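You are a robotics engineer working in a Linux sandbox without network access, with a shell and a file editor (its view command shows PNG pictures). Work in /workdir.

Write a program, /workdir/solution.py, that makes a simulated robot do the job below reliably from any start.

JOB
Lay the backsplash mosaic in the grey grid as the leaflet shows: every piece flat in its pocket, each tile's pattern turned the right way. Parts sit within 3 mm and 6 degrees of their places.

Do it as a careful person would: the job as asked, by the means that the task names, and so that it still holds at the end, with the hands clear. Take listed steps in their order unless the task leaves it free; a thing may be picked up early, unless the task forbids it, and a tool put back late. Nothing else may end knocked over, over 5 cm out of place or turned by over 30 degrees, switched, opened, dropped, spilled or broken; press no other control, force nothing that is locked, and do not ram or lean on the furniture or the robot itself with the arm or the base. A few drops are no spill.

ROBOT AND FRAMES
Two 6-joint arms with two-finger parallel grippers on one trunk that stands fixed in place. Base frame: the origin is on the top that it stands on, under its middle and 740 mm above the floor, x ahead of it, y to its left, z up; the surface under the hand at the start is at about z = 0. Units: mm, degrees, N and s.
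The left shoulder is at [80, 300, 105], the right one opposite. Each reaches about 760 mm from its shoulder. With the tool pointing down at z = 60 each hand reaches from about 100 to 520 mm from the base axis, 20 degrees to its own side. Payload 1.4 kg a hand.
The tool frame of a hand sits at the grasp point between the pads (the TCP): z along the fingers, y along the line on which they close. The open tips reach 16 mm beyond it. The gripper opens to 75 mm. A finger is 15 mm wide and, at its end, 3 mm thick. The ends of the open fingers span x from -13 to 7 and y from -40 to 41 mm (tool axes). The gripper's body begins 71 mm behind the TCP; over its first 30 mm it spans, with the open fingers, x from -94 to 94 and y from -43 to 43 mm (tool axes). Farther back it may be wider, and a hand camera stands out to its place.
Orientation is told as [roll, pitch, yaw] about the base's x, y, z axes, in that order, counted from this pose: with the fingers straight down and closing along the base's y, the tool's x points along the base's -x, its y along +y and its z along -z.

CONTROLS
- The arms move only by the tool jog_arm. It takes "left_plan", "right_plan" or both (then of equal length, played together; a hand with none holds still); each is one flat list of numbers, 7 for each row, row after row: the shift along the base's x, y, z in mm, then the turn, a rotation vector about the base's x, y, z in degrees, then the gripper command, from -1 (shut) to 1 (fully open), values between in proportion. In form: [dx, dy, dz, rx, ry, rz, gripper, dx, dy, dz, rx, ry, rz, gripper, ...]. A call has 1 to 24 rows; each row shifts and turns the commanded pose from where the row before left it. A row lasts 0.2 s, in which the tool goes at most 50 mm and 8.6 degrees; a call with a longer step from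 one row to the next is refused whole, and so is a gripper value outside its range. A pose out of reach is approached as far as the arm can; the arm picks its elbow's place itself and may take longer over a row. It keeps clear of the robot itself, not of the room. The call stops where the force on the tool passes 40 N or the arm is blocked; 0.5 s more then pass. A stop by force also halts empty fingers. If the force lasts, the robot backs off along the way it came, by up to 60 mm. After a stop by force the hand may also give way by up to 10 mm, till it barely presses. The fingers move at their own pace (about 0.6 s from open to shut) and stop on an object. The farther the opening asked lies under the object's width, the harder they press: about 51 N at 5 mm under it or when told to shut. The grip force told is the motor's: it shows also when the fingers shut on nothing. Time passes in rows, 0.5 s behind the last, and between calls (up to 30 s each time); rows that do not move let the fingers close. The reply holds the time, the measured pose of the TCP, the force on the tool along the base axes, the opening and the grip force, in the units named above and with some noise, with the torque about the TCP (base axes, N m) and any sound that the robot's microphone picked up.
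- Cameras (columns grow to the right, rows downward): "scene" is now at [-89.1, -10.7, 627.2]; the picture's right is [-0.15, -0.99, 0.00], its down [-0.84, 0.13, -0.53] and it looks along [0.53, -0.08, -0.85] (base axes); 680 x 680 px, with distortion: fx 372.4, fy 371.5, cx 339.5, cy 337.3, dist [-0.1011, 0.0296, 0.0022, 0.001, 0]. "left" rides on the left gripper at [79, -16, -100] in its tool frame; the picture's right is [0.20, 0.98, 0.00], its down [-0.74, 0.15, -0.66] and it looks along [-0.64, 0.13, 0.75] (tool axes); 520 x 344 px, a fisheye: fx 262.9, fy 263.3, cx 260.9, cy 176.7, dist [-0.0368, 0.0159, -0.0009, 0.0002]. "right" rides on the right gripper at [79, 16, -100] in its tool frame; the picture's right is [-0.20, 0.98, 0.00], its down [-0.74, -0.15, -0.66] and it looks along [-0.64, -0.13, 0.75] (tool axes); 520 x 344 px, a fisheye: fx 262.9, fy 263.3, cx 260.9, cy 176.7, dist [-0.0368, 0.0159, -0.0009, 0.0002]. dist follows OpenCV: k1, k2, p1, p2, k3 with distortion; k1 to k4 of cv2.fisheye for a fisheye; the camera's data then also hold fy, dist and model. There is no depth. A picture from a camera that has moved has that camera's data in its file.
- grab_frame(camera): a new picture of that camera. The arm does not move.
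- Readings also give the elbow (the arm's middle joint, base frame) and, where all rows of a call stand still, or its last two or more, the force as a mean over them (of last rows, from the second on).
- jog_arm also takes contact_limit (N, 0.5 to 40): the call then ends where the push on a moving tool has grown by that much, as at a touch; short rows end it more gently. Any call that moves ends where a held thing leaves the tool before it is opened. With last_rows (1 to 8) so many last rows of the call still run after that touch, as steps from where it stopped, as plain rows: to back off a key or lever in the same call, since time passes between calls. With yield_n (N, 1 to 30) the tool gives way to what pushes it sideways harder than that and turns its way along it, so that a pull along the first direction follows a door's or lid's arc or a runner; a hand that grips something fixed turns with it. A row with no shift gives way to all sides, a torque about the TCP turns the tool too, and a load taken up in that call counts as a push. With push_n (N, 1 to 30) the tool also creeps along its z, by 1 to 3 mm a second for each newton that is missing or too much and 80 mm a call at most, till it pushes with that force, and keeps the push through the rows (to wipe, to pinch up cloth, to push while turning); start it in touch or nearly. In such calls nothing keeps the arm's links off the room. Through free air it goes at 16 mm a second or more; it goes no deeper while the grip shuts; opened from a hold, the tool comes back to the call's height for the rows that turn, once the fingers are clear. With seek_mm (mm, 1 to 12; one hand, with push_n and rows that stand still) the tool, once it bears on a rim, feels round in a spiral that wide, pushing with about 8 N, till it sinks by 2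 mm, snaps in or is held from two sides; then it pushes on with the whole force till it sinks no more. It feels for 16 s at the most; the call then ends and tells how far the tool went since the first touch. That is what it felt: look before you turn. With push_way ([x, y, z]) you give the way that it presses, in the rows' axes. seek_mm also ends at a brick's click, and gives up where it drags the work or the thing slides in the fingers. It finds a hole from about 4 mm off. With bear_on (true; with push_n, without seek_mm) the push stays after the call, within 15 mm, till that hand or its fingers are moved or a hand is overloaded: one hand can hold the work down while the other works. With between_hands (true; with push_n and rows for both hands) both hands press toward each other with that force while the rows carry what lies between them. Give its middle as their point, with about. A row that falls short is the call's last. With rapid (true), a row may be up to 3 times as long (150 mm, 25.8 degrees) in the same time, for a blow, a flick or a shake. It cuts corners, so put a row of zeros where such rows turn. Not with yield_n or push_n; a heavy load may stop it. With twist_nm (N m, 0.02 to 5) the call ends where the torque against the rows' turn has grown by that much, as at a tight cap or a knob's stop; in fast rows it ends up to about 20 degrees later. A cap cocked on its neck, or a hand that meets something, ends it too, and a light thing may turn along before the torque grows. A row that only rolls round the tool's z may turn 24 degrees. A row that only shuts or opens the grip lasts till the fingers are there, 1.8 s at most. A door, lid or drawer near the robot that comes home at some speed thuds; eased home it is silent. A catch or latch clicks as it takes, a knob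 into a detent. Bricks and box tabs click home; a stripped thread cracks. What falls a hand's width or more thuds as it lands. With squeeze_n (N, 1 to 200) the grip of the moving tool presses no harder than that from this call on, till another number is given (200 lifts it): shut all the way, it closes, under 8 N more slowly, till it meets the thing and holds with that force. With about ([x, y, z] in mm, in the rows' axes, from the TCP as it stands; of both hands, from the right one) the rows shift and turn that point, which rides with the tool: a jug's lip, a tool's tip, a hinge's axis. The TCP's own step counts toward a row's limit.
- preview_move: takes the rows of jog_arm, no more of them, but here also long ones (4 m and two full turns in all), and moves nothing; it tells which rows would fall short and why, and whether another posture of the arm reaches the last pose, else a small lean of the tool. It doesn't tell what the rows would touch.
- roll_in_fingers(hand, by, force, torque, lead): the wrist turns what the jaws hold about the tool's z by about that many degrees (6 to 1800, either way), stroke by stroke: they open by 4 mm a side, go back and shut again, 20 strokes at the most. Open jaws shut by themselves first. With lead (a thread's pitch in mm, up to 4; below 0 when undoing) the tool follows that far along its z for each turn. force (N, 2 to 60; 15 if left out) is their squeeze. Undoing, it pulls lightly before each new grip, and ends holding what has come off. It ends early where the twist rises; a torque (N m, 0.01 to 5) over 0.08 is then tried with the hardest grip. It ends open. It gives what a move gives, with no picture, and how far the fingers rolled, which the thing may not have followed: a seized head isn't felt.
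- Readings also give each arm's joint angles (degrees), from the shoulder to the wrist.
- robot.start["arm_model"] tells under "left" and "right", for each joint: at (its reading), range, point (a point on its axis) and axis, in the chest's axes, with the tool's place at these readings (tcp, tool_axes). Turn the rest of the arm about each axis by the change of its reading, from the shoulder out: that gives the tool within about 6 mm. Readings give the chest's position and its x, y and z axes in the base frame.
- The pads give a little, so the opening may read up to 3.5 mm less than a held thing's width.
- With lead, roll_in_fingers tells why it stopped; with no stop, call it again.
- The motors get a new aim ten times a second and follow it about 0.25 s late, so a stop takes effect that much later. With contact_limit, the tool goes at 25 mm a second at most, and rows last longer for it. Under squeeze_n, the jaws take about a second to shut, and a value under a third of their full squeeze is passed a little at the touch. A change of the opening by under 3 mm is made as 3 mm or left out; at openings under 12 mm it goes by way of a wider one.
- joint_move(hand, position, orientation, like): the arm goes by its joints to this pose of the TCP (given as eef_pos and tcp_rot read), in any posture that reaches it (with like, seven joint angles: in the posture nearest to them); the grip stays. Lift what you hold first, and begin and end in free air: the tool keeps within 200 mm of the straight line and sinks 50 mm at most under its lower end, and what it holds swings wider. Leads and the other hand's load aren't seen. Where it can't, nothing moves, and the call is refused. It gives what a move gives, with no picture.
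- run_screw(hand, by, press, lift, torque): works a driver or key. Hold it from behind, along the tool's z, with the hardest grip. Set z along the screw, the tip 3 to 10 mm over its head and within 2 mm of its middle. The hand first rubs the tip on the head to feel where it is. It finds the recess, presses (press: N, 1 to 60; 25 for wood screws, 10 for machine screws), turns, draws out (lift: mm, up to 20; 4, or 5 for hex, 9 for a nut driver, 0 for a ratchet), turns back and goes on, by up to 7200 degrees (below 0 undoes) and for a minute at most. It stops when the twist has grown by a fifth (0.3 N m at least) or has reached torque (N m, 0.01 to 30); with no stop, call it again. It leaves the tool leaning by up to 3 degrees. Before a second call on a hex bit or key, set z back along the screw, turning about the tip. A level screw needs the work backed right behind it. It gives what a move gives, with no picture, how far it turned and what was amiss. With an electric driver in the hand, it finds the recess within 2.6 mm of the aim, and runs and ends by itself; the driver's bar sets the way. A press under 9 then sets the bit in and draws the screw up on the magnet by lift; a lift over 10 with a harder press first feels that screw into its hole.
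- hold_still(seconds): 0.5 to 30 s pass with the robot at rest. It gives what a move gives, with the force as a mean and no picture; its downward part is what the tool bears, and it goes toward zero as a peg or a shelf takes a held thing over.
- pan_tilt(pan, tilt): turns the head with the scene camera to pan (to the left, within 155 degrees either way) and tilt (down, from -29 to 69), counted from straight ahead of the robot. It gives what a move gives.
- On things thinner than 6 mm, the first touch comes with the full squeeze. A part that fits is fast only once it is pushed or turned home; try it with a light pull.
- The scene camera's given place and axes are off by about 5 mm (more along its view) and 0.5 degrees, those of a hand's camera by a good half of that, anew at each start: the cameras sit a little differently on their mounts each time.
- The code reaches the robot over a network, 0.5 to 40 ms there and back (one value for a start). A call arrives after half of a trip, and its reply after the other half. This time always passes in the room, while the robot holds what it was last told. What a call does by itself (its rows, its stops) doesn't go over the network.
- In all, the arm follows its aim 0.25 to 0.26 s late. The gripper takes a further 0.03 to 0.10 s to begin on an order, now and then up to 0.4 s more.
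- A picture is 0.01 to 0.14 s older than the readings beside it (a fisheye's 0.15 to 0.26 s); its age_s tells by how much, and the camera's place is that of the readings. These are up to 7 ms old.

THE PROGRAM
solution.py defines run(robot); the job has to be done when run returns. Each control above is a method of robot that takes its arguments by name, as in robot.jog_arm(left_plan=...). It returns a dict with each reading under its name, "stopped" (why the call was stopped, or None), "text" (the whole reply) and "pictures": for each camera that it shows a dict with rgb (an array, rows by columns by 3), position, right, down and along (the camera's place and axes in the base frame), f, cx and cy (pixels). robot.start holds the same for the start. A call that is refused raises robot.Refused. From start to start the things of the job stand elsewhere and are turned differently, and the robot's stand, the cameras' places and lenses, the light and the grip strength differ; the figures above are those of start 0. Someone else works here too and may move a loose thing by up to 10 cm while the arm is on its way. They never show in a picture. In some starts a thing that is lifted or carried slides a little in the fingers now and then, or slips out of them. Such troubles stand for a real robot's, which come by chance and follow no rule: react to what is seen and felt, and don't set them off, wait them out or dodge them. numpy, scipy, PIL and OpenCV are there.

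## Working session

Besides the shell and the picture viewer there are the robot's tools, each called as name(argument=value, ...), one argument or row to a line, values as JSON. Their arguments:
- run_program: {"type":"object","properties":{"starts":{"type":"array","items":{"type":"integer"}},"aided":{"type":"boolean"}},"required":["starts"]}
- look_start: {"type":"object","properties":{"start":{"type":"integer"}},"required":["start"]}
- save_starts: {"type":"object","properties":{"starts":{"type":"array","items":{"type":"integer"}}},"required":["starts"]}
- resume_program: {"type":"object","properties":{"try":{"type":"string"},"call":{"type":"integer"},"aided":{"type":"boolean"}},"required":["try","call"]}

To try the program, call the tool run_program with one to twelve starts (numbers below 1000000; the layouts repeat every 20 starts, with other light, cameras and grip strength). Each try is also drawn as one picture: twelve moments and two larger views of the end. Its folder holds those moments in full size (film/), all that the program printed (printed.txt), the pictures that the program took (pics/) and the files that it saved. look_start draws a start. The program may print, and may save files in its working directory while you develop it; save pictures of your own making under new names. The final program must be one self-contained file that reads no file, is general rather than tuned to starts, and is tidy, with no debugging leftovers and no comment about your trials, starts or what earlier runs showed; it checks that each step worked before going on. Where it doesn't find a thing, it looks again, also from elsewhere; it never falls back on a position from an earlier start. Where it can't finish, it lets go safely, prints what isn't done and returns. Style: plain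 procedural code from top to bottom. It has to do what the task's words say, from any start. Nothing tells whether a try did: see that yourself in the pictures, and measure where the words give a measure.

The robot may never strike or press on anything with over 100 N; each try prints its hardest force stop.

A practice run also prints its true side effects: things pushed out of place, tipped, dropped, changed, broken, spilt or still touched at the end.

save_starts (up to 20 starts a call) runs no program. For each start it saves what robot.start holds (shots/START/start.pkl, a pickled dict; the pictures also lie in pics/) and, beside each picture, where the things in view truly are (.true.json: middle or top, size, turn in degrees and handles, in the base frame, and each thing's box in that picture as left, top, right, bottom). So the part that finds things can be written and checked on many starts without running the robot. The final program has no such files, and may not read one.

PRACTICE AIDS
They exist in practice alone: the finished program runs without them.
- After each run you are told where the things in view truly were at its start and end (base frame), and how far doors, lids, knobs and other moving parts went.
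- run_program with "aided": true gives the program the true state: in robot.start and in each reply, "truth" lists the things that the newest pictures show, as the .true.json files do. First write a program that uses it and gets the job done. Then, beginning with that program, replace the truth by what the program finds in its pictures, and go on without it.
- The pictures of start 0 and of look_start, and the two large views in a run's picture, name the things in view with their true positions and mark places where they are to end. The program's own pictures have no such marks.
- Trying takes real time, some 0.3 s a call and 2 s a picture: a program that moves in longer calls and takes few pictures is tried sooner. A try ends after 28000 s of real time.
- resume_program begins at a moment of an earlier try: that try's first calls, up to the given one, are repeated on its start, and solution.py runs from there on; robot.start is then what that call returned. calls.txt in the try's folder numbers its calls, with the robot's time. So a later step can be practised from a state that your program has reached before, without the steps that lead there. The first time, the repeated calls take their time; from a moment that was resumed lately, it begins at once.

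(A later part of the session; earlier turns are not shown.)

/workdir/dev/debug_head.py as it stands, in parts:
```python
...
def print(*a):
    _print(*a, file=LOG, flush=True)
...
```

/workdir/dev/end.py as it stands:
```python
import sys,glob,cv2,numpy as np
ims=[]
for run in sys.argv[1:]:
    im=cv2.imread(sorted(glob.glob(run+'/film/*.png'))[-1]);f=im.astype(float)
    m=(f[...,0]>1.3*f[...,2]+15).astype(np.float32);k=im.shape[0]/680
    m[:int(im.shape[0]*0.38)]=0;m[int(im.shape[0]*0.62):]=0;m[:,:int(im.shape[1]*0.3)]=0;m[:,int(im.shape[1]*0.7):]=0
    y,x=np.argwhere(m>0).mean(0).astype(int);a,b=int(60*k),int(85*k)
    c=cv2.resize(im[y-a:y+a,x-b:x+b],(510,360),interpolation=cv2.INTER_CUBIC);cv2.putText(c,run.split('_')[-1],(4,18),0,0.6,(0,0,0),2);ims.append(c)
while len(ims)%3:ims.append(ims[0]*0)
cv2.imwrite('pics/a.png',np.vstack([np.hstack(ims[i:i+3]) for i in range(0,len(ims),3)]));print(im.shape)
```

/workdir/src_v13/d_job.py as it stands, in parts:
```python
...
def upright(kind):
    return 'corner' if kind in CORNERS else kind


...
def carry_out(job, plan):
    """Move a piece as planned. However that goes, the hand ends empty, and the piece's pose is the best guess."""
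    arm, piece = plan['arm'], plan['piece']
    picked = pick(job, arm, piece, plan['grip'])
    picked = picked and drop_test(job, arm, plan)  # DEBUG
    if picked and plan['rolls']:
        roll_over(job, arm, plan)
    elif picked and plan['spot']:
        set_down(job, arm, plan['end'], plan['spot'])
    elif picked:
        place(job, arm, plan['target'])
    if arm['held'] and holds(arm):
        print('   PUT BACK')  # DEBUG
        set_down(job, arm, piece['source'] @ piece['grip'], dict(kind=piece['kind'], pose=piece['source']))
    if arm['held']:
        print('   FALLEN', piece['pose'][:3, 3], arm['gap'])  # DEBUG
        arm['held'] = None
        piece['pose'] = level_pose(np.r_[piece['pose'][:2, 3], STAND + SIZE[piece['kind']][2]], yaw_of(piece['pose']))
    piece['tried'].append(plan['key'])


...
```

```bash
cd /workdir; for s in 162 163 164 165 166 167 168 169 170 171; do echo "$s: $(cat runs/031_start$s/printed.txt | head -5)"; done; python3 dev/end.py runs/031_start16[2-9] runs/031_start17[01]; ls runs/031_start162; head -30 runs/031_start162/calls.txt | cut -c1-200
```

```text
162: 
163: 
164: 
165: 
166: 
167: 
168: 
169: 
170: 
171: 
(400, 640, 3)
calls.txt
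film
film.png
pics
printed.txt
solution.py
1 5.5 s jog_arm
2 9.0 s jog_arm
3 14.4 s jog_arm
4 18.2 s jog_arm
5 19.2 s pan_tilt
6 20.3 s hold_still
7 20.3 s grab_frame
8 22.1 s pan_tilt
9 23.2 s hold_still
10 23.2 s grab_frame
11 40.0 s pan_tilt
12 41.1 s hold_still
13 41.1 s grab_frame
14 47.7 s jog_arm
15 53.1 s jog_arm
16 55.6 s jog_arm
17 55.6 s grab_frame
18 58.8 s jog_arm
19 58.9 s grab_frame
20 62.2 s jog_arm
21 62.3 s grab_frame
22 67.7 s jog_arm
23 68.8 s jog_arm
24 68.9 s grab_frame
25 71.8 s jog_arm
26 71.9 s grab_frame
27 75.7 s jog_arm
28 75.7 s grab_frame
29 81.6 s jog_arm
30 87.0 s jog_arm
```

View /workdir/pics/a.png

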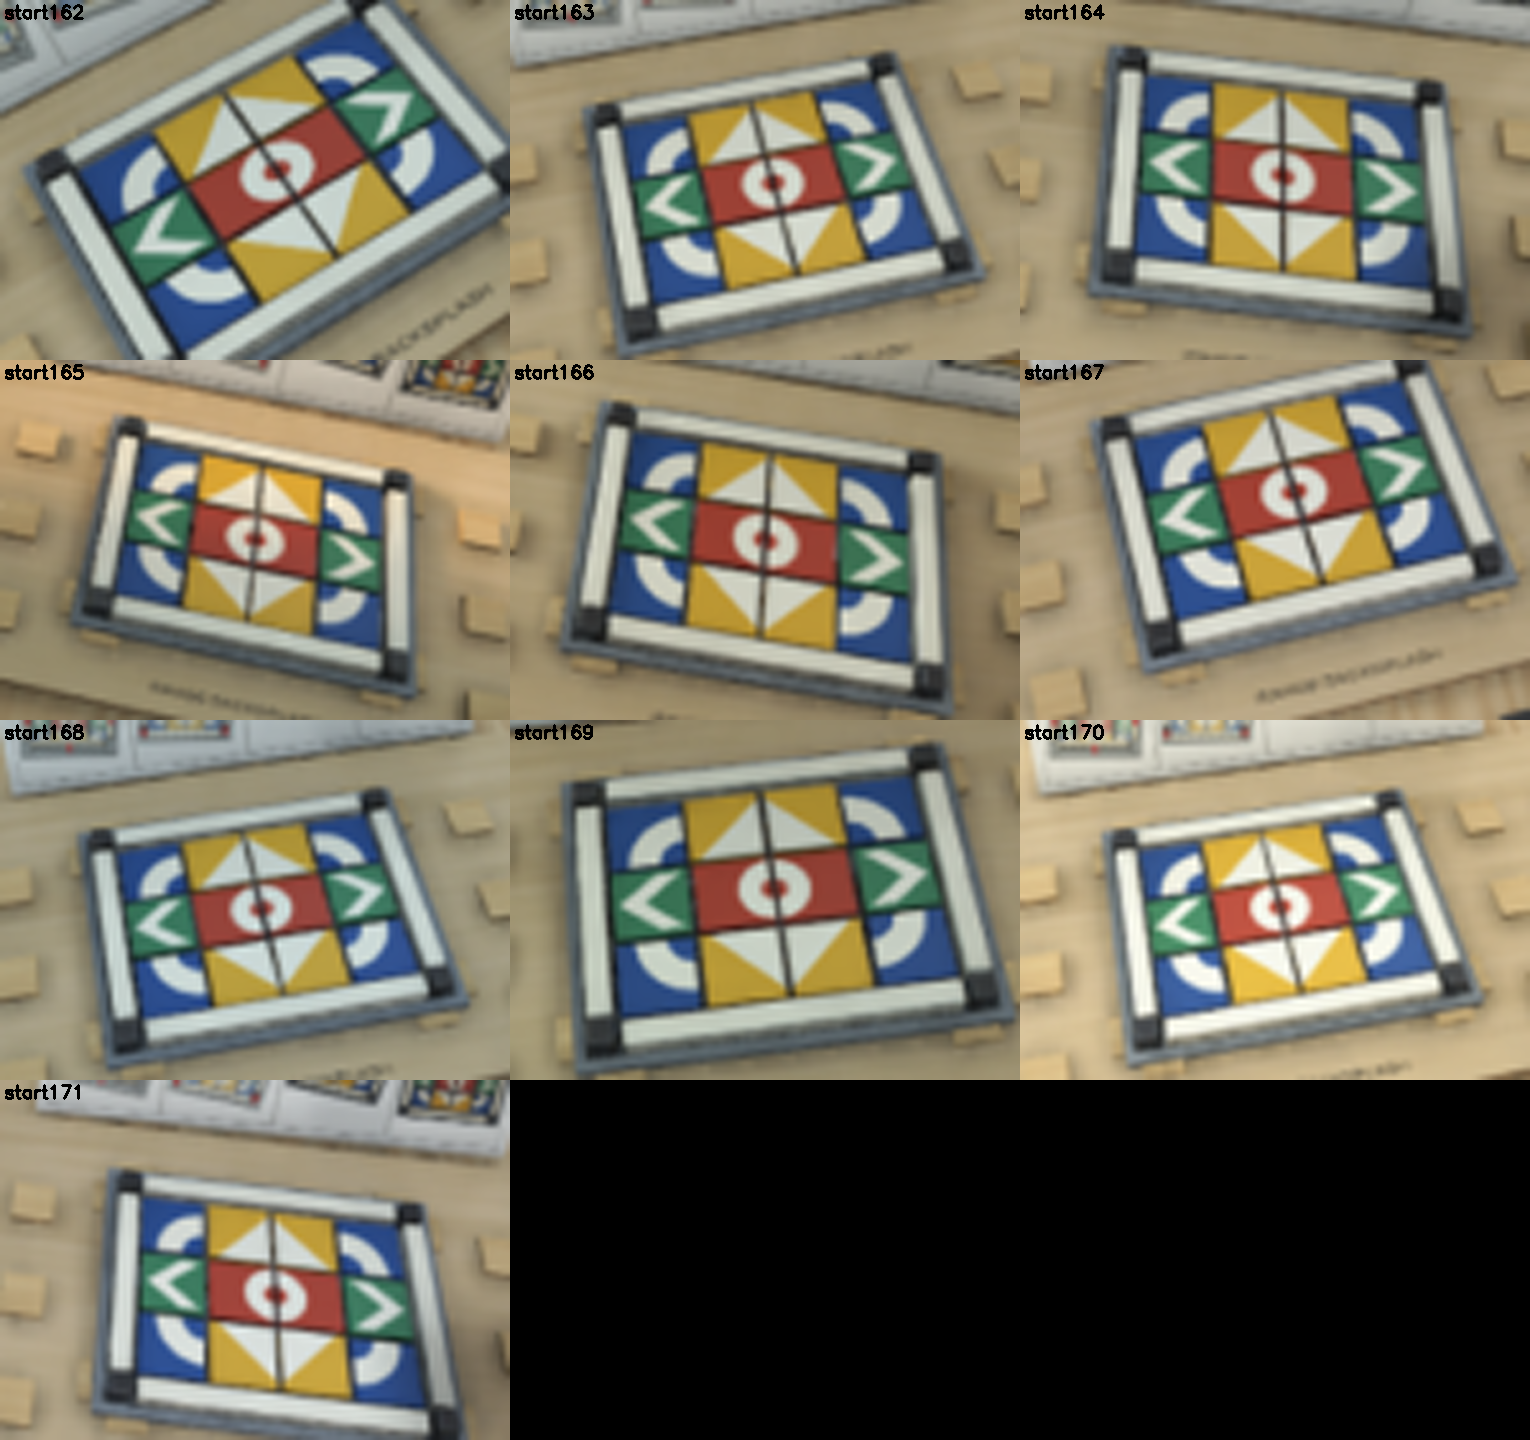

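```bash
cd /workdir; awk '{$1="";$2="";$3="";print}' runs/031_start1*/calls.txt | sort | uniq -c | sort -rn | head; ls runs/031_start162/pics | head -5; cat runs/031_start162/pics/$(ls runs/031_start162/pics | grep json | head -1) | head -c 900
```

```text
   5942    jog_arm
   2568    grab_frame
    424    preview_move
    216    joint_move
     50    pan_tilt
     50    hold_still
000_left.json
000_left.png
000_right.json
000_right.png
000_scene.json
{"position": [318.9, 281.7, 231.3], "right": [-0.21, 0.9776, -0.0081], "down": [0.7389, 0.1641, 0.6535], "along": [0.6402, 0.1313, -0.7569], "f": 262.9, "cx": 260.9, "cy": 176.7, "fy": 263.3, "dist": [-0.0368, 0.0159, -0.0009, 0.0002], "model": "fisheye", "age_s": 0.218}
```

View /workdir/runs/031_start162/film.png

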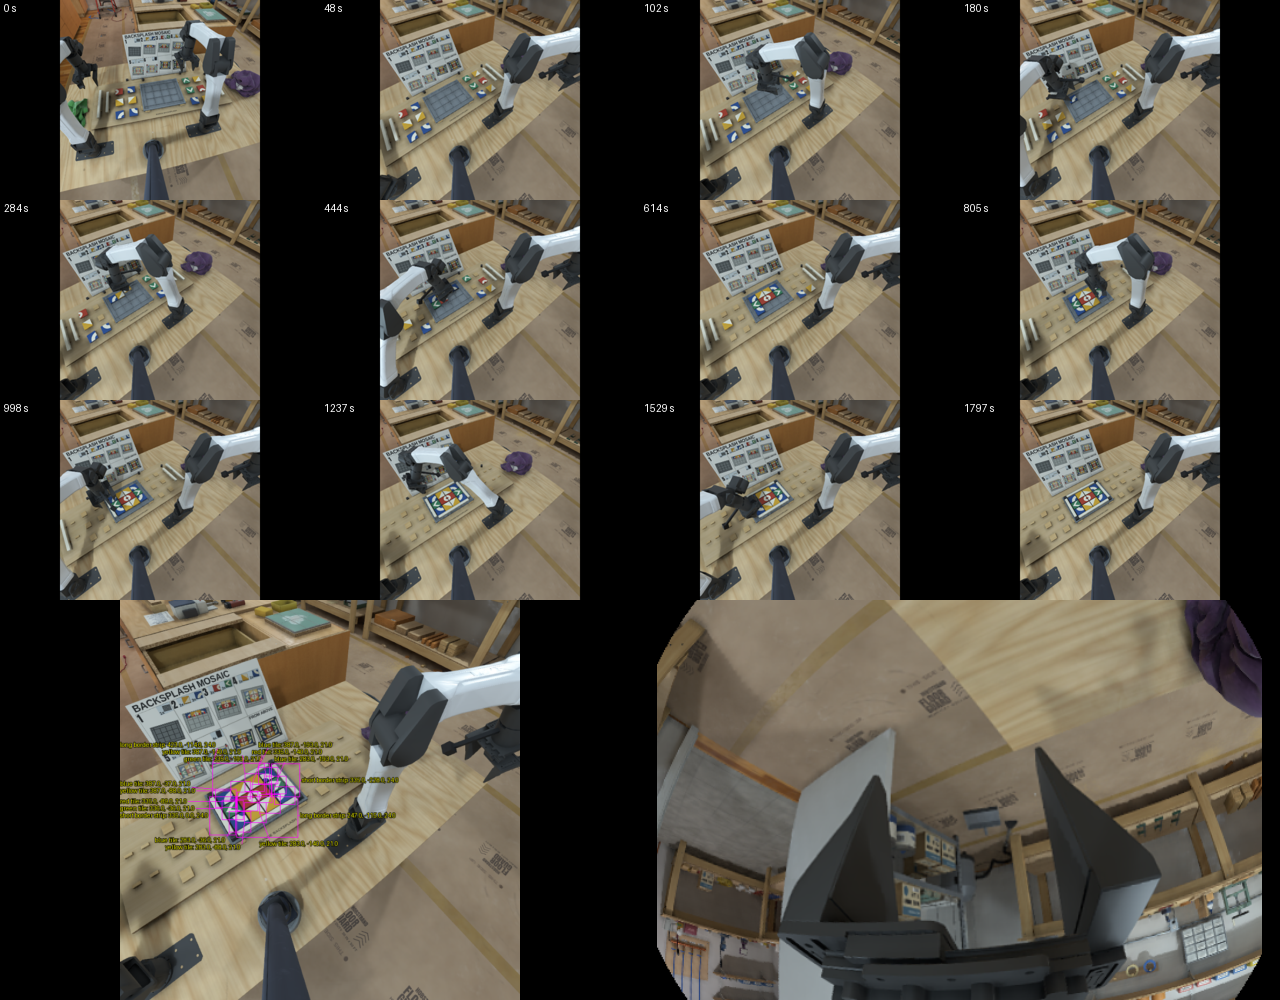

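```bash
cd /workdir; python3 - <<'E'
p='src/d_job.py';s=open(p).read()
a="""        print('   FALLEN', piece['pose'][:3, 3], arm['gap'])  # DEBUG
"""
b=a+"""        print(f"A {upright(piece['kind'])} piece slipped out of the fingers and has to be taken up again.")
"""
assert s.count(a)==1;open(p,'w').write(s.replace(a,b))
p='dev/end.py';s=open(p).read()
s=s.replace("a,b=int(60*k),int(85*k)","a,b=int(80*k),int(113*k)");open(p,'w').write(s)
E
python3 dev/build.py clean; diff solution.py keep/clean_031.py; awk 'length>120' solution.py; python3 dev/end.py runs/031_start162 runs/031_start167 runs/031_start171
```

```text
1902d1901
<         print(f"A {upright(piece['kind'])} piece slipped out of the fingers and has to be taken up again.")
(400, 640, 3)
```

View /workdir/pics/a.png

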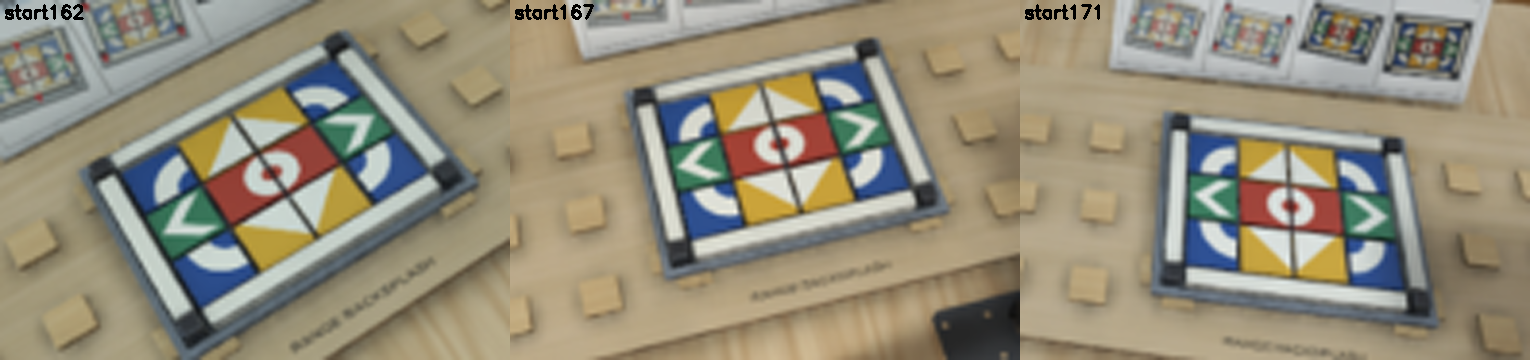

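run_program(
  starts=[172,173,174,175,176,177,178,179,180,181],
)

```text
start 172: the program ran to its end; ended at 1695 s after 835 calls; force stops 0; side effects: none; picture: runs/032_start172/film.png
truly, at the start (base frame, mm): blue tile middle [230.0, 75.0, 24.0], turned -93.0 degrees; yellow tile middle [230.0, -385.0, 24.0], turned -178.0 degrees; yellow tile middle [315.0, 155.0, 24.0], turned -89.0 degrees; blue tile middle [230.0, -305.0, 24.0], turned -92.0 degrees; green tile middle [400.0, -305.0, 24.0], turned -87.0 degrees; red tile middle [315.0, -385.0, 24.0], turned 93.0 degrees; red tile middle [400.0, 155.0, 24.0], turned -2.0 degrees; green tile middle [315.0, -305.0, 24.0], turned 89.0 degrees; blue tile middle [230.0, 155.0, 24.0], turned -177.0 degrees; yellow tile middle [315.0, 75.0, 24.0], turned -1.0 degrees; yellow tile middle [400.0, -385.0, 24.0], turned 179.0 degrees; blue tile middle [400.0, 75.0, 24.0], turned 88.0 degrees; long border strip middle [335.0, 280.0, 27.0], turned 0.0 degrees; short border strip middle [335.0, 230.0, 27.0], turned 0.0 degrees; long border strip middle [335.0, -510.0, 27.0], turned 0.0 degrees; short border strip middle [335.0, -460.0, 27.0], turned 0.0 degrees
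truly, at the end (base frame, mm): blue tile middle [388.0, -192.0, 21.0], turned 90.0 degrees; yellow tile middle [284.0, -141.0, 21.0], turned 0.0 degrees; yellow tile middle [283.0, -89.0, 21.0], turned -90.0 degrees; blue tile middle [283.0, -192.0, 21.0], turned 0.0 degrees; green tile middle [336.0, -37.0, 21.0], turned 0.0 degrees; red tile middle [335.0, -141.0, 21.0], turned 0.0 degrees; red tile middle [335.0, -89.0, 21.0], turned -180.0 degrees; green tile middle [336.0, -192.0, 21.0], turned 180.0 degrees; blue tile middle [284.0, -36.0, 21.0], turned -90.0 degrees; yellow tile middle [388.0, -141.0, 21.0], turned 90.0 degrees; yellow tile middle [387.0, -89.0, 21.0], turned -180.0 degrees; blue tile middle [388.0, -37.0, 21.0], turned -180.0 degrees; long border strip middle [247.0, -114.0, 24.0], turned -90.0 degrees; short border strip middle [336.0, 0.0, 24.0], turned 0.0 degrees; long border strip middle [424.0, -114.0, 24.0], turned 90.0 degrees; short border strip middle [335.0, -229.0, 24.0], turned 0.0 degrees
A long piece slipped out of the fingers and has to be taken up again.

start 173: the program ran to its end; ended at 1736 s after 844 calls; force stops 0; side effects: none; picture: runs/032_start173/film.png
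truly, at the start (base frame, mm): blue tile middle [180.0, 125.0, 24.0], turned -93.0 degrees; yellow tile middle [180.0, -335.0, 24.0], turned -178.0 degrees; yellow tile middle [265.0, 205.0, 24.0], turned -89.0 degrees; blue tile middle [180.0, -255.0, 24.0], turned -92.0 degrees; green tile middle [350.0, -255.0, 24.0], turned -87.0 degrees; red tile middle [265.0, -335.0, 24.0], turned 93.0 degrees; red tile middle [350.0, 205.0, 24.0], turned -2.0 degrees; green tile middle [265.0, -255.0, 24.0], turned 89.0 degrees; blue tile middle [180.0, 205.0, 24.0], turned -177.0 degrees; yellow tile middle [265.0, 125.0, 24.0], turned -1.0 degrees; yellow tile middle [350.0, -335.0, 24.0], turned 179.0 degrees; blue tile middle [350.0, 125.0, 24.0], turned 88.0 degrees; long border strip middle [285.0, 330.0, 27.0], turned 0.0 degrees; short border strip middle [285.0, 280.0, 27.0], turned 0.0 degrees; long border strip middle [285.0, -460.0, 27.0], turned 0.0 degrees; short border strip middle [285.0, -410.0, 27.0], turned 0.0 degrees
truly, at the end (base frame, mm): blue tile middle [337.0, -143.0, 21.0], turned 90.0 degrees; yellow tile middle [337.0, -91.0, 21.0], turned 90.0 degrees; yellow tile middle [338.0, -39.0, 21.0], turned 180.0 degrees; blue tile middle [233.0, 13.0, 21.0], turned -90.0 degrees; green tile middle [285.0, -143.0, 21.0], turned 180.0 degrees; red tile middle [285.0, -38.0, 21.0], turned 180.0 degrees; red tile middle [285.0, -91.0, 21.0], turned 0.0 degrees; green tile middle [285.0, 13.0, 21.0], turned 0.0 degrees; blue tile middle [233.0, -142.0, 21.0], turned 0.0 degrees; yellow tile middle [233.0, -91.0, 21.0], turned 0.0 degrees; yellow tile middle [234.0, -38.0, 21.0], turned -90.0 degrees; blue tile middle [337.0, 13.0, 21.0], turned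 -180.0 degrees; long border strip middle [198.0, -65.0, 24.0], turned -90.0 degrees; short border strip middle [285.0, 49.0, 24.0], turned 0.0 degrees; long border strip middle [373.0, -65.0, 24.0], turned 90.0 degrees; short border strip middle [284.0, -178.0, 24.0], turned 0.0 degrees

start 174: the program ran to its end; ended at 1800 s after 890 calls; force stops 0; side effects: none; picture: runs/032_start174/film.png
truly, at the start (base frame, mm): blue tile middle [180.0, 75.0, 24.0], turned -93.0 degrees; yellow tile middle [265.0, 155.0, 24.0], turned -89.0 degrees; blue tile middle [180.0, -305.0, 24.0], turned -92.0 degrees; green tile middle [350.0, -305.0, 24.0], turned -87.0 degrees; red tile middle [265.0, -385.0, 24.0], turned 93.0 degrees; red tile middle [350.0, 155.0, 24.0], turned -2.0 degrees; green tile middle [265.0, -305.0, 24.0], turned 89.0 degrees; blue tile middle [180.0, 155.0, 24.0], turned -177.0 degrees; yellow tile middle [265.0, 75.0, 24.0], turned -1.0 degrees; yellow tile middle [350.0, -385.0, 24.0], turned 179.0 degrees; blue tile middle [350.0, 75.0, 24.0], turned 88.0 degrees; long border strip middle [285.0, 280.0, 27.0], turned 0.0 degrees; short border strip middle [285.0, 230.0, 27.0], turned 0.0 degrees; long border strip middle [285.0, -510.0, 27.0], turned 0.0 degrees; short border strip middle [285.0, -460.0, 27.0], turned 0.0 degrees; corner tile middle [422.0, 36.0, 22.0], turned -98.0 degrees
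truly, at the end (base frame, mm): blue tile middle [337.0, -193.0, 21.0], turned 90.0 degrees; yellow tile middle [233.0, -141.0, 21.0], turned 1.0 degrees; yellow tile middle [233.0, -89.0, 21.0], turned -90.0 degrees; blue tile middle [233.0, -193.0, 21.0], turned 0.0 degrees; green tile middle [285.0, -37.0, 21.0], turned 0.0 degrees; red tile middle [284.0, -141.0, 21.0], turned 0.0 degrees; red tile middle [284.0, -89.0, 21.0], turned -180.0 degrees; green tile middle [285.0, -193.0, 21.0], turned 180.0 degrees; blue tile middle [233.0, -38.0, 21.0], turned -90.0 degrees; yellow tile middle [336.0, -141.0, 21.0], turned 90.0 degrees; yellow tile middle [337.0, -89.0, 21.0], turned -180.0 degrees; blue tile middle [336.0, -37.0, 21.0], turned -180.0 degrees; long border strip middle [197.0, -116.0, 24.0], turned -90.0 degrees; short border strip middle [285.0, -1.0, 24.0], turned 0.0 degrees; long border strip middle [373.0, -115.0, 24.0], turned 90.0 degrees; short border strip middle [285.0, -229.0, 24.0], turned 0.0 degrees

start 175: the program ran to its end; ended at 5026 s after 1855 calls; force stops 0; side effects: none; picture: runs/032_start175/film.png
truly, at the start (base frame, mm): blue tile middle [230.0, 75.0, 24.0], turned -93.0 degrees; yellow tile middle [230.0, -385.0, 24.0], turned -178.0 degrees; yellow tile middle [315.0, 155.0, 24.0], turned -89.0 degrees; blue tile middle [230.0, -305.0, 24.0], turned -92.0 degrees; green tile middle [400.0, -305.0, 24.0], turned -87.0 degrees; red tile middle [315.0, -385.0, 24.0], turned 93.0 degrees; red tile middle [400.0, 155.0, 24.0], turned -2.0 degrees; green tile middle [315.0, -305.0, 24.0], turned 89.0 degrees; blue tile middle [230.0, 155.0, 24.0], turned -177.0 degrees; yellow tile middle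 [315.0, 75.0, 24.0], turned -1.0 degrees; yellow tile middle [400.0, -385.0, 24.0], turned 179.0 degrees; blue tile middle [400.0, 75.0, 24.0], turned 88.0 degrees; long border strip middle [335.0, 280.0, 27.0], turned 0.0 degrees; short border strip middle [335.0, 230.0, 27.0], turned 0.0 degrees; long border strip middle [335.0, -510.0, 27.0], turned 0.0 degrees; short border strip middle [335.0, -460.0, 27.0], turned 0.0 degrees
truly, at the end (base frame, mm): blue tile middle [387.0, -194.0, 21.0], turned 90.0 degrees; yellow tile middle [283.0, -142.0, 21.0], turned 0.0 degrees; yellow tile middle [284.0, -90.0, 21.0], turned -90.0 degrees; blue tile middle [283.0, -193.0, 21.0], turned 0.0 degrees; green tile middle [336.0, -37.0, 21.0], turned 0.0 degrees; red tile middle [336.0, -141.0, 21.0], turned 0.0 degrees; red tile middle [335.0, -89.0, 21.0], turned 180.0 degrees; green tile middle [335.0, -193.0, 21.0], turned -180.0 degrees; blue tile middle [284.0, -38.0, 21.0], turned -90.0 degrees; yellow tile middle [388.0, -142.0, 21.0], turned 90.0 degrees; yellow tile middle [388.0, -90.0, 21.0], turned -180.0 degrees; blue tile middle [388.0, -38.0, 21.0], turned -180.0 degrees; long border strip middle [247.0, -116.0, 24.0], turned -90.0 degrees; short border strip middle [335.0, -1.0, 24.0], turned 0.0 degrees; long border strip middle [424.0, -116.0, 24.0], turned 90.0 degrees; short border strip middle [336.0, -229.0, 24.0], turned 0.0 degrees
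Not done: the corner piece at (-88, -114) of the grid isn't laid.

start 176: the program ran to its end; ended at 1732 s after 884 calls; force stops 0; side effects: none; picture: runs/032_start176/film.png
truly, at the start (base frame, mm): blue tile middle [230.0, 75.0, 24.0], turned -93.0 degrees; yellow tile middle [230.0, -385.0, 24.0], turned -178.0 degrees; yellow tile middle [315.0, 155.0, 24.0], turned -89.0 degrees; blue tile middle [230.0, -305.0, 24.0], turned -92.0 degrees; green tile middle [400.0, -305.0, 24.0], turned -87.0 degrees; red tile middle [315.0, -385.0, 24.0], turned 93.0 degrees; red tile middle [400.0, 155.0, 24.0], turned -2.0 degrees; green tile middle [315.0, -305.0, 24.0], turned 89.0 degrees; blue tile middle [230.0, 155.0, 24.0], turned -177.0 degrees; yellow tile middle [315.0, 75.0, 24.0], turned -1.0 degrees; yellow tile middle [400.0, -385.0, 24.0], turned 179.0 degrees; blue tile middle [400.0, 75.0, 24.0], turned 88.0 degrees; long border strip middle [335.0, 280.0, 27.0], turned 0.0 degrees; short border strip middle [335.0, 230.0, 27.0], turned 0.0 degrees; long border strip middle [335.0, -510.0, 27.0], turned 0.0 degrees; short border strip middle [335.0, -460.0, 27.0], turned 0.0 degrees
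truly, at the end (base frame, mm): blue tile middle [388.0, -194.0, 21.0], turned 90.0 degrees; yellow tile middle [284.0, -141.0, 21.0], turned 0.0 degrees; yellow tile middle [283.0, -90.0, 21.0], turned -90.0 degrees; blue tile middle [284.0, -193.0, 21.0], turned 0.0 degrees; green tile middle [335.0, -37.0, 21.0], turned 0.0 degrees; red tile middle [335.0, -89.0, 21.0], turned -180.0 degrees; red tile middle [336.0, -142.0, 21.0], turned 0.0 degrees; green tile middle [336.0, -193.0, 21.0], turned -180.0 degrees; blue tile middle [284.0, -37.0, 21.0], turned -90.0 degrees; yellow tile middle [388.0, -142.0, 21.0], turned 90.0 degrees; yellow tile middle [387.0, -90.0, 21.0], turned 180.0 degrees; blue tile middle [388.0, -38.0, 21.0], turned 180.0 degrees; long border strip middle [247.0, -116.0, 24.0], turned -90.0 degrees; short border strip middle [336.0, -2.0, 24.0], turned 0.0 degrees; long border strip middle [424.0, -115.0, 24.0], turned 90.0 degrees; short border strip middle [335.0, -230.0, 24.0], turned 0.0 degrees
A yellow piece slipped out of the fingers and has to be taken up again.

start 177: the program ran to its end; ended at 1837 s after 877 calls; force stops 0; side effects: none; picture: runs/032_start177/film.png
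truly, at the start (base frame, mm): blue tile middle [230.0, 75.0, 24.0], turned -93.0 degrees; yellow tile middle [230.0, -385.0, 24.0], turned -178.0 degrees; yellow tile middle [315.0, 155.0, 24.0], turned -89.0 degrees; blue tile middle [230.0, -305.0, 24.0], turned -92.0 degrees; green tile middle [400.0, -305.0, 24.0], turned -87.0 degrees; red tile middle [315.0, -385.0, 24.0], turned 93.0 degrees; red tile middle [400.0, 155.0, 24.0], turned -2.0 degrees; green tile middle [315.0, -305.0, 24.0], turned 89.0 degrees; blue tile middle [230.0, 155.0, 24.0], turned -177.0 degrees; yellow tile middle [315.0, 75.0, 24.0], turned -1.0 degrees; yellow tile middle [400.0, -385.0, 24.0], turned 179.0 degrees; blue tile middle [400.0, 75.0, 24.0], turned 88.0 degrees; long border strip middle [335.0, 280.0, 27.0], turned 0.0 degrees; short border strip middle [335.0, 230.0, 27.0], turned 0.0 degrees; long border strip middle [335.0, -510.0, 27.0], turned 0.0 degrees; short border strip middle [335.0, -460.0, 27.0], turned 0.0 degrees
truly, at the end (base frame, mm): blue tile middle [387.0, -193.0, 21.0], turned 90.0 degrees; yellow tile middle [283.0, -142.0, 21.0], turned -1.0 degrees; yellow tile middle [283.0, -90.0, 21.0], turned -90.0 degrees; blue tile middle [283.0, -193.0, 21.0], turned 0.0 degrees; green tile middle [336.0, -193.0, 21.0], turned -180.0 degrees; red tile middle [336.0, -141.0, 21.0], turned 0.0 degrees; red tile middle [336.0, -90.0, 21.0], turned -180.0 degrees; green tile middle [335.0, -38.0, 21.0], turned 0.0 degrees; blue tile middle [283.0, -38.0, 21.0], turned -90.0 degrees; yellow tile middle [388.0, -141.0, 21.0], turned 90.0 degrees; yellow tile middle [387.0, -89.0, 21.0], turned 180.0 degrees; blue tile middle [388.0, -37.0, 21.0],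 turned -180.0 degrees; long border strip middle [247.0, -116.0, 24.0], turned -90.0 degrees; short border strip middle [335.0, -1.0, 24.0], turned 0.0 degrees; long border strip middle [424.0, -115.0, 24.0], turned 90.0 degrees; short border strip middle [335.0, -229.0, 24.0], turned 0.0 degrees

start 178: the program ran to its end; ended at 2131 s after 1030 calls; force stops 0; side effects: none; picture: runs/032_start178/film.png
truly, at the start (base frame, mm): blue tile middle [230.0, 75.0, 24.0], turned -93.0 degrees; yellow tile middle [230.0, -385.0, 24.0], turned -178.0 degrees; yellow tile middle [315.0, 155.0, 24.0], turned -89.0 degrees; blue tile middle [230.0, -305.0, 24.0], turned -92.0 degrees; green tile middle [400.0, -305.0, 24.0], turned -87.0 degrees; red tile middle [315.0, -385.0, 24.0], turned 93.0 degrees; red tile middle [400.0, 155.0, 24.0], turned -2.0 degrees; green tile middle [315.0, -305.0, 24.0], turned 89.0 degrees; blue tile middle [230.0, 155.0, 24.0], turned -177.0 degrees; yellow tile middle [315.0, 75.0, 24.0], turned -1.0 degrees; yellow tile middle [400.0, -385.0, 24.0], turned 179.0 degrees; blue tile middle [400.0, 75.0, 24.0], turned 88.0 degrees; long border strip middle [335.0, 280.0, 27.0], turned 0.0 degrees; short border strip middle [335.0, 230.0, 27.0], turned 0.0 degrees; long border strip middle [335.0, -510.0, 27.0], turned 0.0 degrees; short border strip middle [335.0, -460.0, 27.0], turned 0.0 degrees
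truly, at the end (base frame, mm): blue tile middle [387.0, -193.0, 21.0], turned 90.0 degrees; yellow tile middle [284.0, -141.0, 21.0], turned 0.0 degrees; yellow tile middle [283.0, -90.0, 21.0], turned -90.0 degrees; blue tile middle [283.0, -38.0, 21.0], turned -90.0 degrees; green tile middle [334.0, -37.0, 21.0], turned 0.0 degrees; red tile middle [335.0, -89.0, 21.0], turned -180.0 degrees; red tile middle [335.0, -142.0, 21.0], turned 0.0 degrees; green tile middle [336.0, -193.0, 21.0], turned -180.0 degrees; blue tile middle [283.0, -194.0, 21.0], turned 0.0 degrees; yellow tile middle [387.0, -141.0, 21.0], turned 90.0 degrees; yellow tile middle [388.0, -89.0, 21.0], turned -180.0 degrees; blue tile middle [387.0, -37.0, 21.0], turned -180.0 degrees; long border strip middle [248.0, -116.0, 24.0], turned -90.0 degrees; short border strip middle [335.0, -1.0, 24.0], turned 0.0 degrees; long border strip middle [424.0, -115.0, 24.0], turned 90.0 degrees; short border strip middle [336.0, -229.0, 24.0], turned 0.0 degrees
A green piece slipped out of the fingers and has to be taken up again.
A red piece slipped out of the fingers and has to be taken up again.
A blue piece slipped out of the fingers and has to be taken up again.
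A short piece slipped out of the fingers and has to be taken up again.

start 179: the program ran to its end; ended at 1904 s after 952 calls; force stops 0; side effects: none; picture: runs/032_start179/film.png
truly, at the start (base frame, mm): blue tile middle [180.0, 25.0, 24.0], turned -93.0 degrees; yellow tile middle [180.0, -435.0, 24.0], turned -178.0 degrees; yellow tile middle [265.0, 105.0, 24.0], turned -89.0 degrees; blue tile middle [180.0, -355.0, 24.0], turned -92.0 degrees; green tile middle [350.0, -355.0, 24.0], turned -87.0 degrees; red tile middle [265.0, -435.0, 24.0], turned 93.0 degrees; red tile middle [350.0, 105.0, 24.0], turned -2.0 degrees; green tile middle [265.0, -355.0, 24.0], turned 89.0 degrees; blue tile middle [180.0, 105.0, 24.0], turned -177.0 degrees; yellow tile middle [265.0, 25.0, 24.0], turned -1.0 degrees; yellow tile middle [350.0, -435.0, 24.0], turned 179.0 degrees; blue tile middle [350.0, 25.0, 24.0], turned 88.0 degrees; long border strip middle [285.0, 230.0, 27.0], turned 0.0 degrees; short border strip middle [285.0, 180.0, 27.0], turned 0.0 degrees; long border strip middle [285.0, -560.0, 27.0], turned 0.0 degrees; short border strip middle [285.0, -510.0, 27.0], turned 0.0 degrees
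truly, at the end (base frame, mm): blue tile middle [338.0, -87.0, 21.0], turned 180.0 degrees; yellow tile middle [233.0, -191.0, 21.0], turned 0.0 degrees; yellow tile middle [337.0, -139.0, 21.0], turned -180.0 degrees; blue tile middle [233.0, -87.0, 21.0], turned -90.0 degrees; green tile middle [285.0, -87.0, 21.0], turned 0.0 degrees; red tile middle [285.0, -139.0, 21.0], turned 180.0 degrees; red tile middle [285.0, -191.0, 21.0], turned 0.0 degrees; green tile middle [286.0, -243.0, 21.0], turned 180.0 degrees; blue tile middle [233.0, -243.0, 21.0], turned 0.0 degrees; yellow tile middle [337.0, -191.0, 21.0], turned 90.0 degrees; yellow tile middle [233.0, -139.0, 21.0], turned -90.0 degrees; blue tile middle [337.0, -243.0, 21.0], turned 90.0 degrees; long border strip middle [197.0, -165.0, 24.0], turned -90.0 degrees; short border strip middle [285.0, -52.0, 24.0], turned 0.0 degrees; long border strip middle [373.0, -165.0, 24.0], turned 90.0 degrees; short border strip middle [285.0, -279.0, 24.0], turned 0.0 degrees

start 180: the program ran to its end; ended at 2078 s after 1029 calls; force stops 0; side effects: none; picture: runs/032_start180/film.png
truly, at the start (base frame, mm): blue tile middle [180.0, 125.0, 24.0], turned -93.0 degrees; yellow tile middle [180.0, -335.0, 24.0], turned -178.0 degrees; yellow tile middle [265.0, 205.0, 24.0], turned -89.0 degrees; blue tile middle [180.0, -255.0, 24.0], turned -92.0 degrees; green tile middle [350.0, -255.0, 24.0], turned -87.0 degrees; red tile middle [265.0, -335.0, 24.0], turned 93.0 degrees; red tile middle [350.0, 205.0, 24.0], turned -2.0 degrees; green tile middle [265.0, -255.0, 24.0], turned 89.0 degrees; blue tile middle [180.0, 205.0, 24.0], turned -177.0 degrees; yellow tile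 middle [265.0, 125.0, 24.0], turned -1.0 degrees; yellow tile middle [350.0, -335.0, 24.0], turned 179.0 degrees; blue tile middle [350.0, 125.0, 24.0], turned 88.0 degrees; long border strip middle [285.0, 330.0, 27.0], turned 0.0 degrees; short border strip middle [285.0, 280.0, 27.0], turned 0.0 degrees; long border strip middle [285.0, -460.0, 27.0], turned 0.0 degrees; short border strip middle [285.0, -410.0, 27.0], turned 0.0 degrees
truly, at the end (base frame, mm): blue tile middle [337.0, -142.0, 21.0], turned 90.0 degrees; yellow tile middle [233.0, -91.0, 21.0], turned 0.0 degrees; yellow tile middle [336.0, -39.0, 21.0], turned -180.0 degrees; blue tile middle [233.0, 13.0, 21.0], turned -90.0 degrees; green tile middle [284.0, -143.0, 21.0], turned -180.0 degrees; red tile middle [285.0, -39.0, 21.0], turned -180.0 degrees; red tile middle [284.0, -91.0, 21.0], turned 0.0 degrees; green tile middle [285.0, 13.0, 21.0], turned 0.0 degrees; blue tile middle [233.0, -142.0, 21.0], turned 0.0 degrees; yellow tile middle [233.0, -39.0, 21.0], turned -90.0 degrees; yellow tile middle [336.0, -90.0, 21.0], turned 90.0 degrees; blue tile middle [336.0, 13.0, 21.0], turned -180.0 degrees; long border strip middle [196.0, -65.0, 24.0], turned -90.0 degrees; short border strip middle [285.0, 49.0, 24.0], turned 0.0 degrees; long border strip middle [373.0, -65.0, 24.0], turned 90.0 degrees; short border strip middle [285.0, -179.0, 24.0], turned 0.0 degrees
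A yellow piece slipped out of the fingers and has to be taken up again.

start 181: the program ran to its end; ended at 1717 s after 860 calls; force stops 0; side effects: none; picture: runs/032_start181/film.png
truly, at the start (base frame, mm): blue tile middle [180.0, 25.0, 24.0], turned -93.0 degrees; yellow tile middle [180.0, -435.0, 24.0], turned -178.0 degrees; yellow tile middle [265.0, 105.0, 24.0], turned -89.0 degrees; blue tile middle [180.0, -355.0, 24.0], turned -92.0 degrees; green tile middle [350.0, -355.0, 24.0], turned -87.0 degrees; red tile middle [265.0, -435.0, 24.0], turned 93.0 degrees; red tile middle [350.0, 105.0, 24.0], turned -2.0 degrees; green tile middle [265.0, -355.0, 24.0], turned 89.0 degrees; blue tile middle [180.0, 105.0, 24.0], turned -177.0 degrees; yellow tile middle [265.0, 25.0, 24.0], turned -1.0 degrees; yellow tile middle [350.0, -435.0, 24.0], turned 179.0 degrees; blue tile middle [350.0, 25.0, 24.0], turned 88.0 degrees; long border strip middle [285.0, 230.0, 27.0], turned 0.0 degrees; short border strip middle [285.0, 180.0, 27.0], turned 0.0 degrees; long border strip middle [285.0, -560.0, 27.0], turned 0.0 degrees; short border strip middle [285.0, -510.0, 27.0], turned 0.0 degrees
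truly, at the end (base frame, mm): blue tile middle [234.0, -87.0, 21.0], turned -90.0 degrees; yellow tile middle [233.0, -191.0, 21.0], turned 0.0 degrees; yellow tile middle [337.0, -139.0, 21.0], turned -180.0 degrees; blue tile middle [234.0, -243.0, 21.0], turned 0.0 degrees; green tile middle [286.0, -87.0, 21.0], turned 0.0 degrees; red tile middle [286.0, -139.0, 21.0], turned 180.0 degrees; red tile middle [286.0, -191.0, 21.0], turned 0.0 degrees; green tile middle [285.0, -243.0, 21.0], turned -180.0 degrees; blue tile middle [337.0, -87.0, 21.0], turned 180.0 degrees; yellow tile middle [338.0, -191.0, 21.0], turned 90.0 degrees; yellow tile middle [233.0, -139.0, 21.0], turned -90.0 degrees; blue tile middle [337.0, -243.0, 21.0], turned 90.0 degrees; long border strip middle [197.0, -165.0, 24.0], turned -90.0 degrees; short border strip middle [285.0, -51.0, 24.0], turned 0.0 degrees; long border strip middle [374.0, -165.0, 24.0], turned 90.0 degrees; short border strip middle [286.0, -279.0, 24.0], turned 0.0 degrees
```

```bash
cd /workdir; cp solution.py keep/clean_032.py; python3 dev/end.py runs/032_start17[2-9] runs/032_start18[01]
```

```text
(400, 640, 3)
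```

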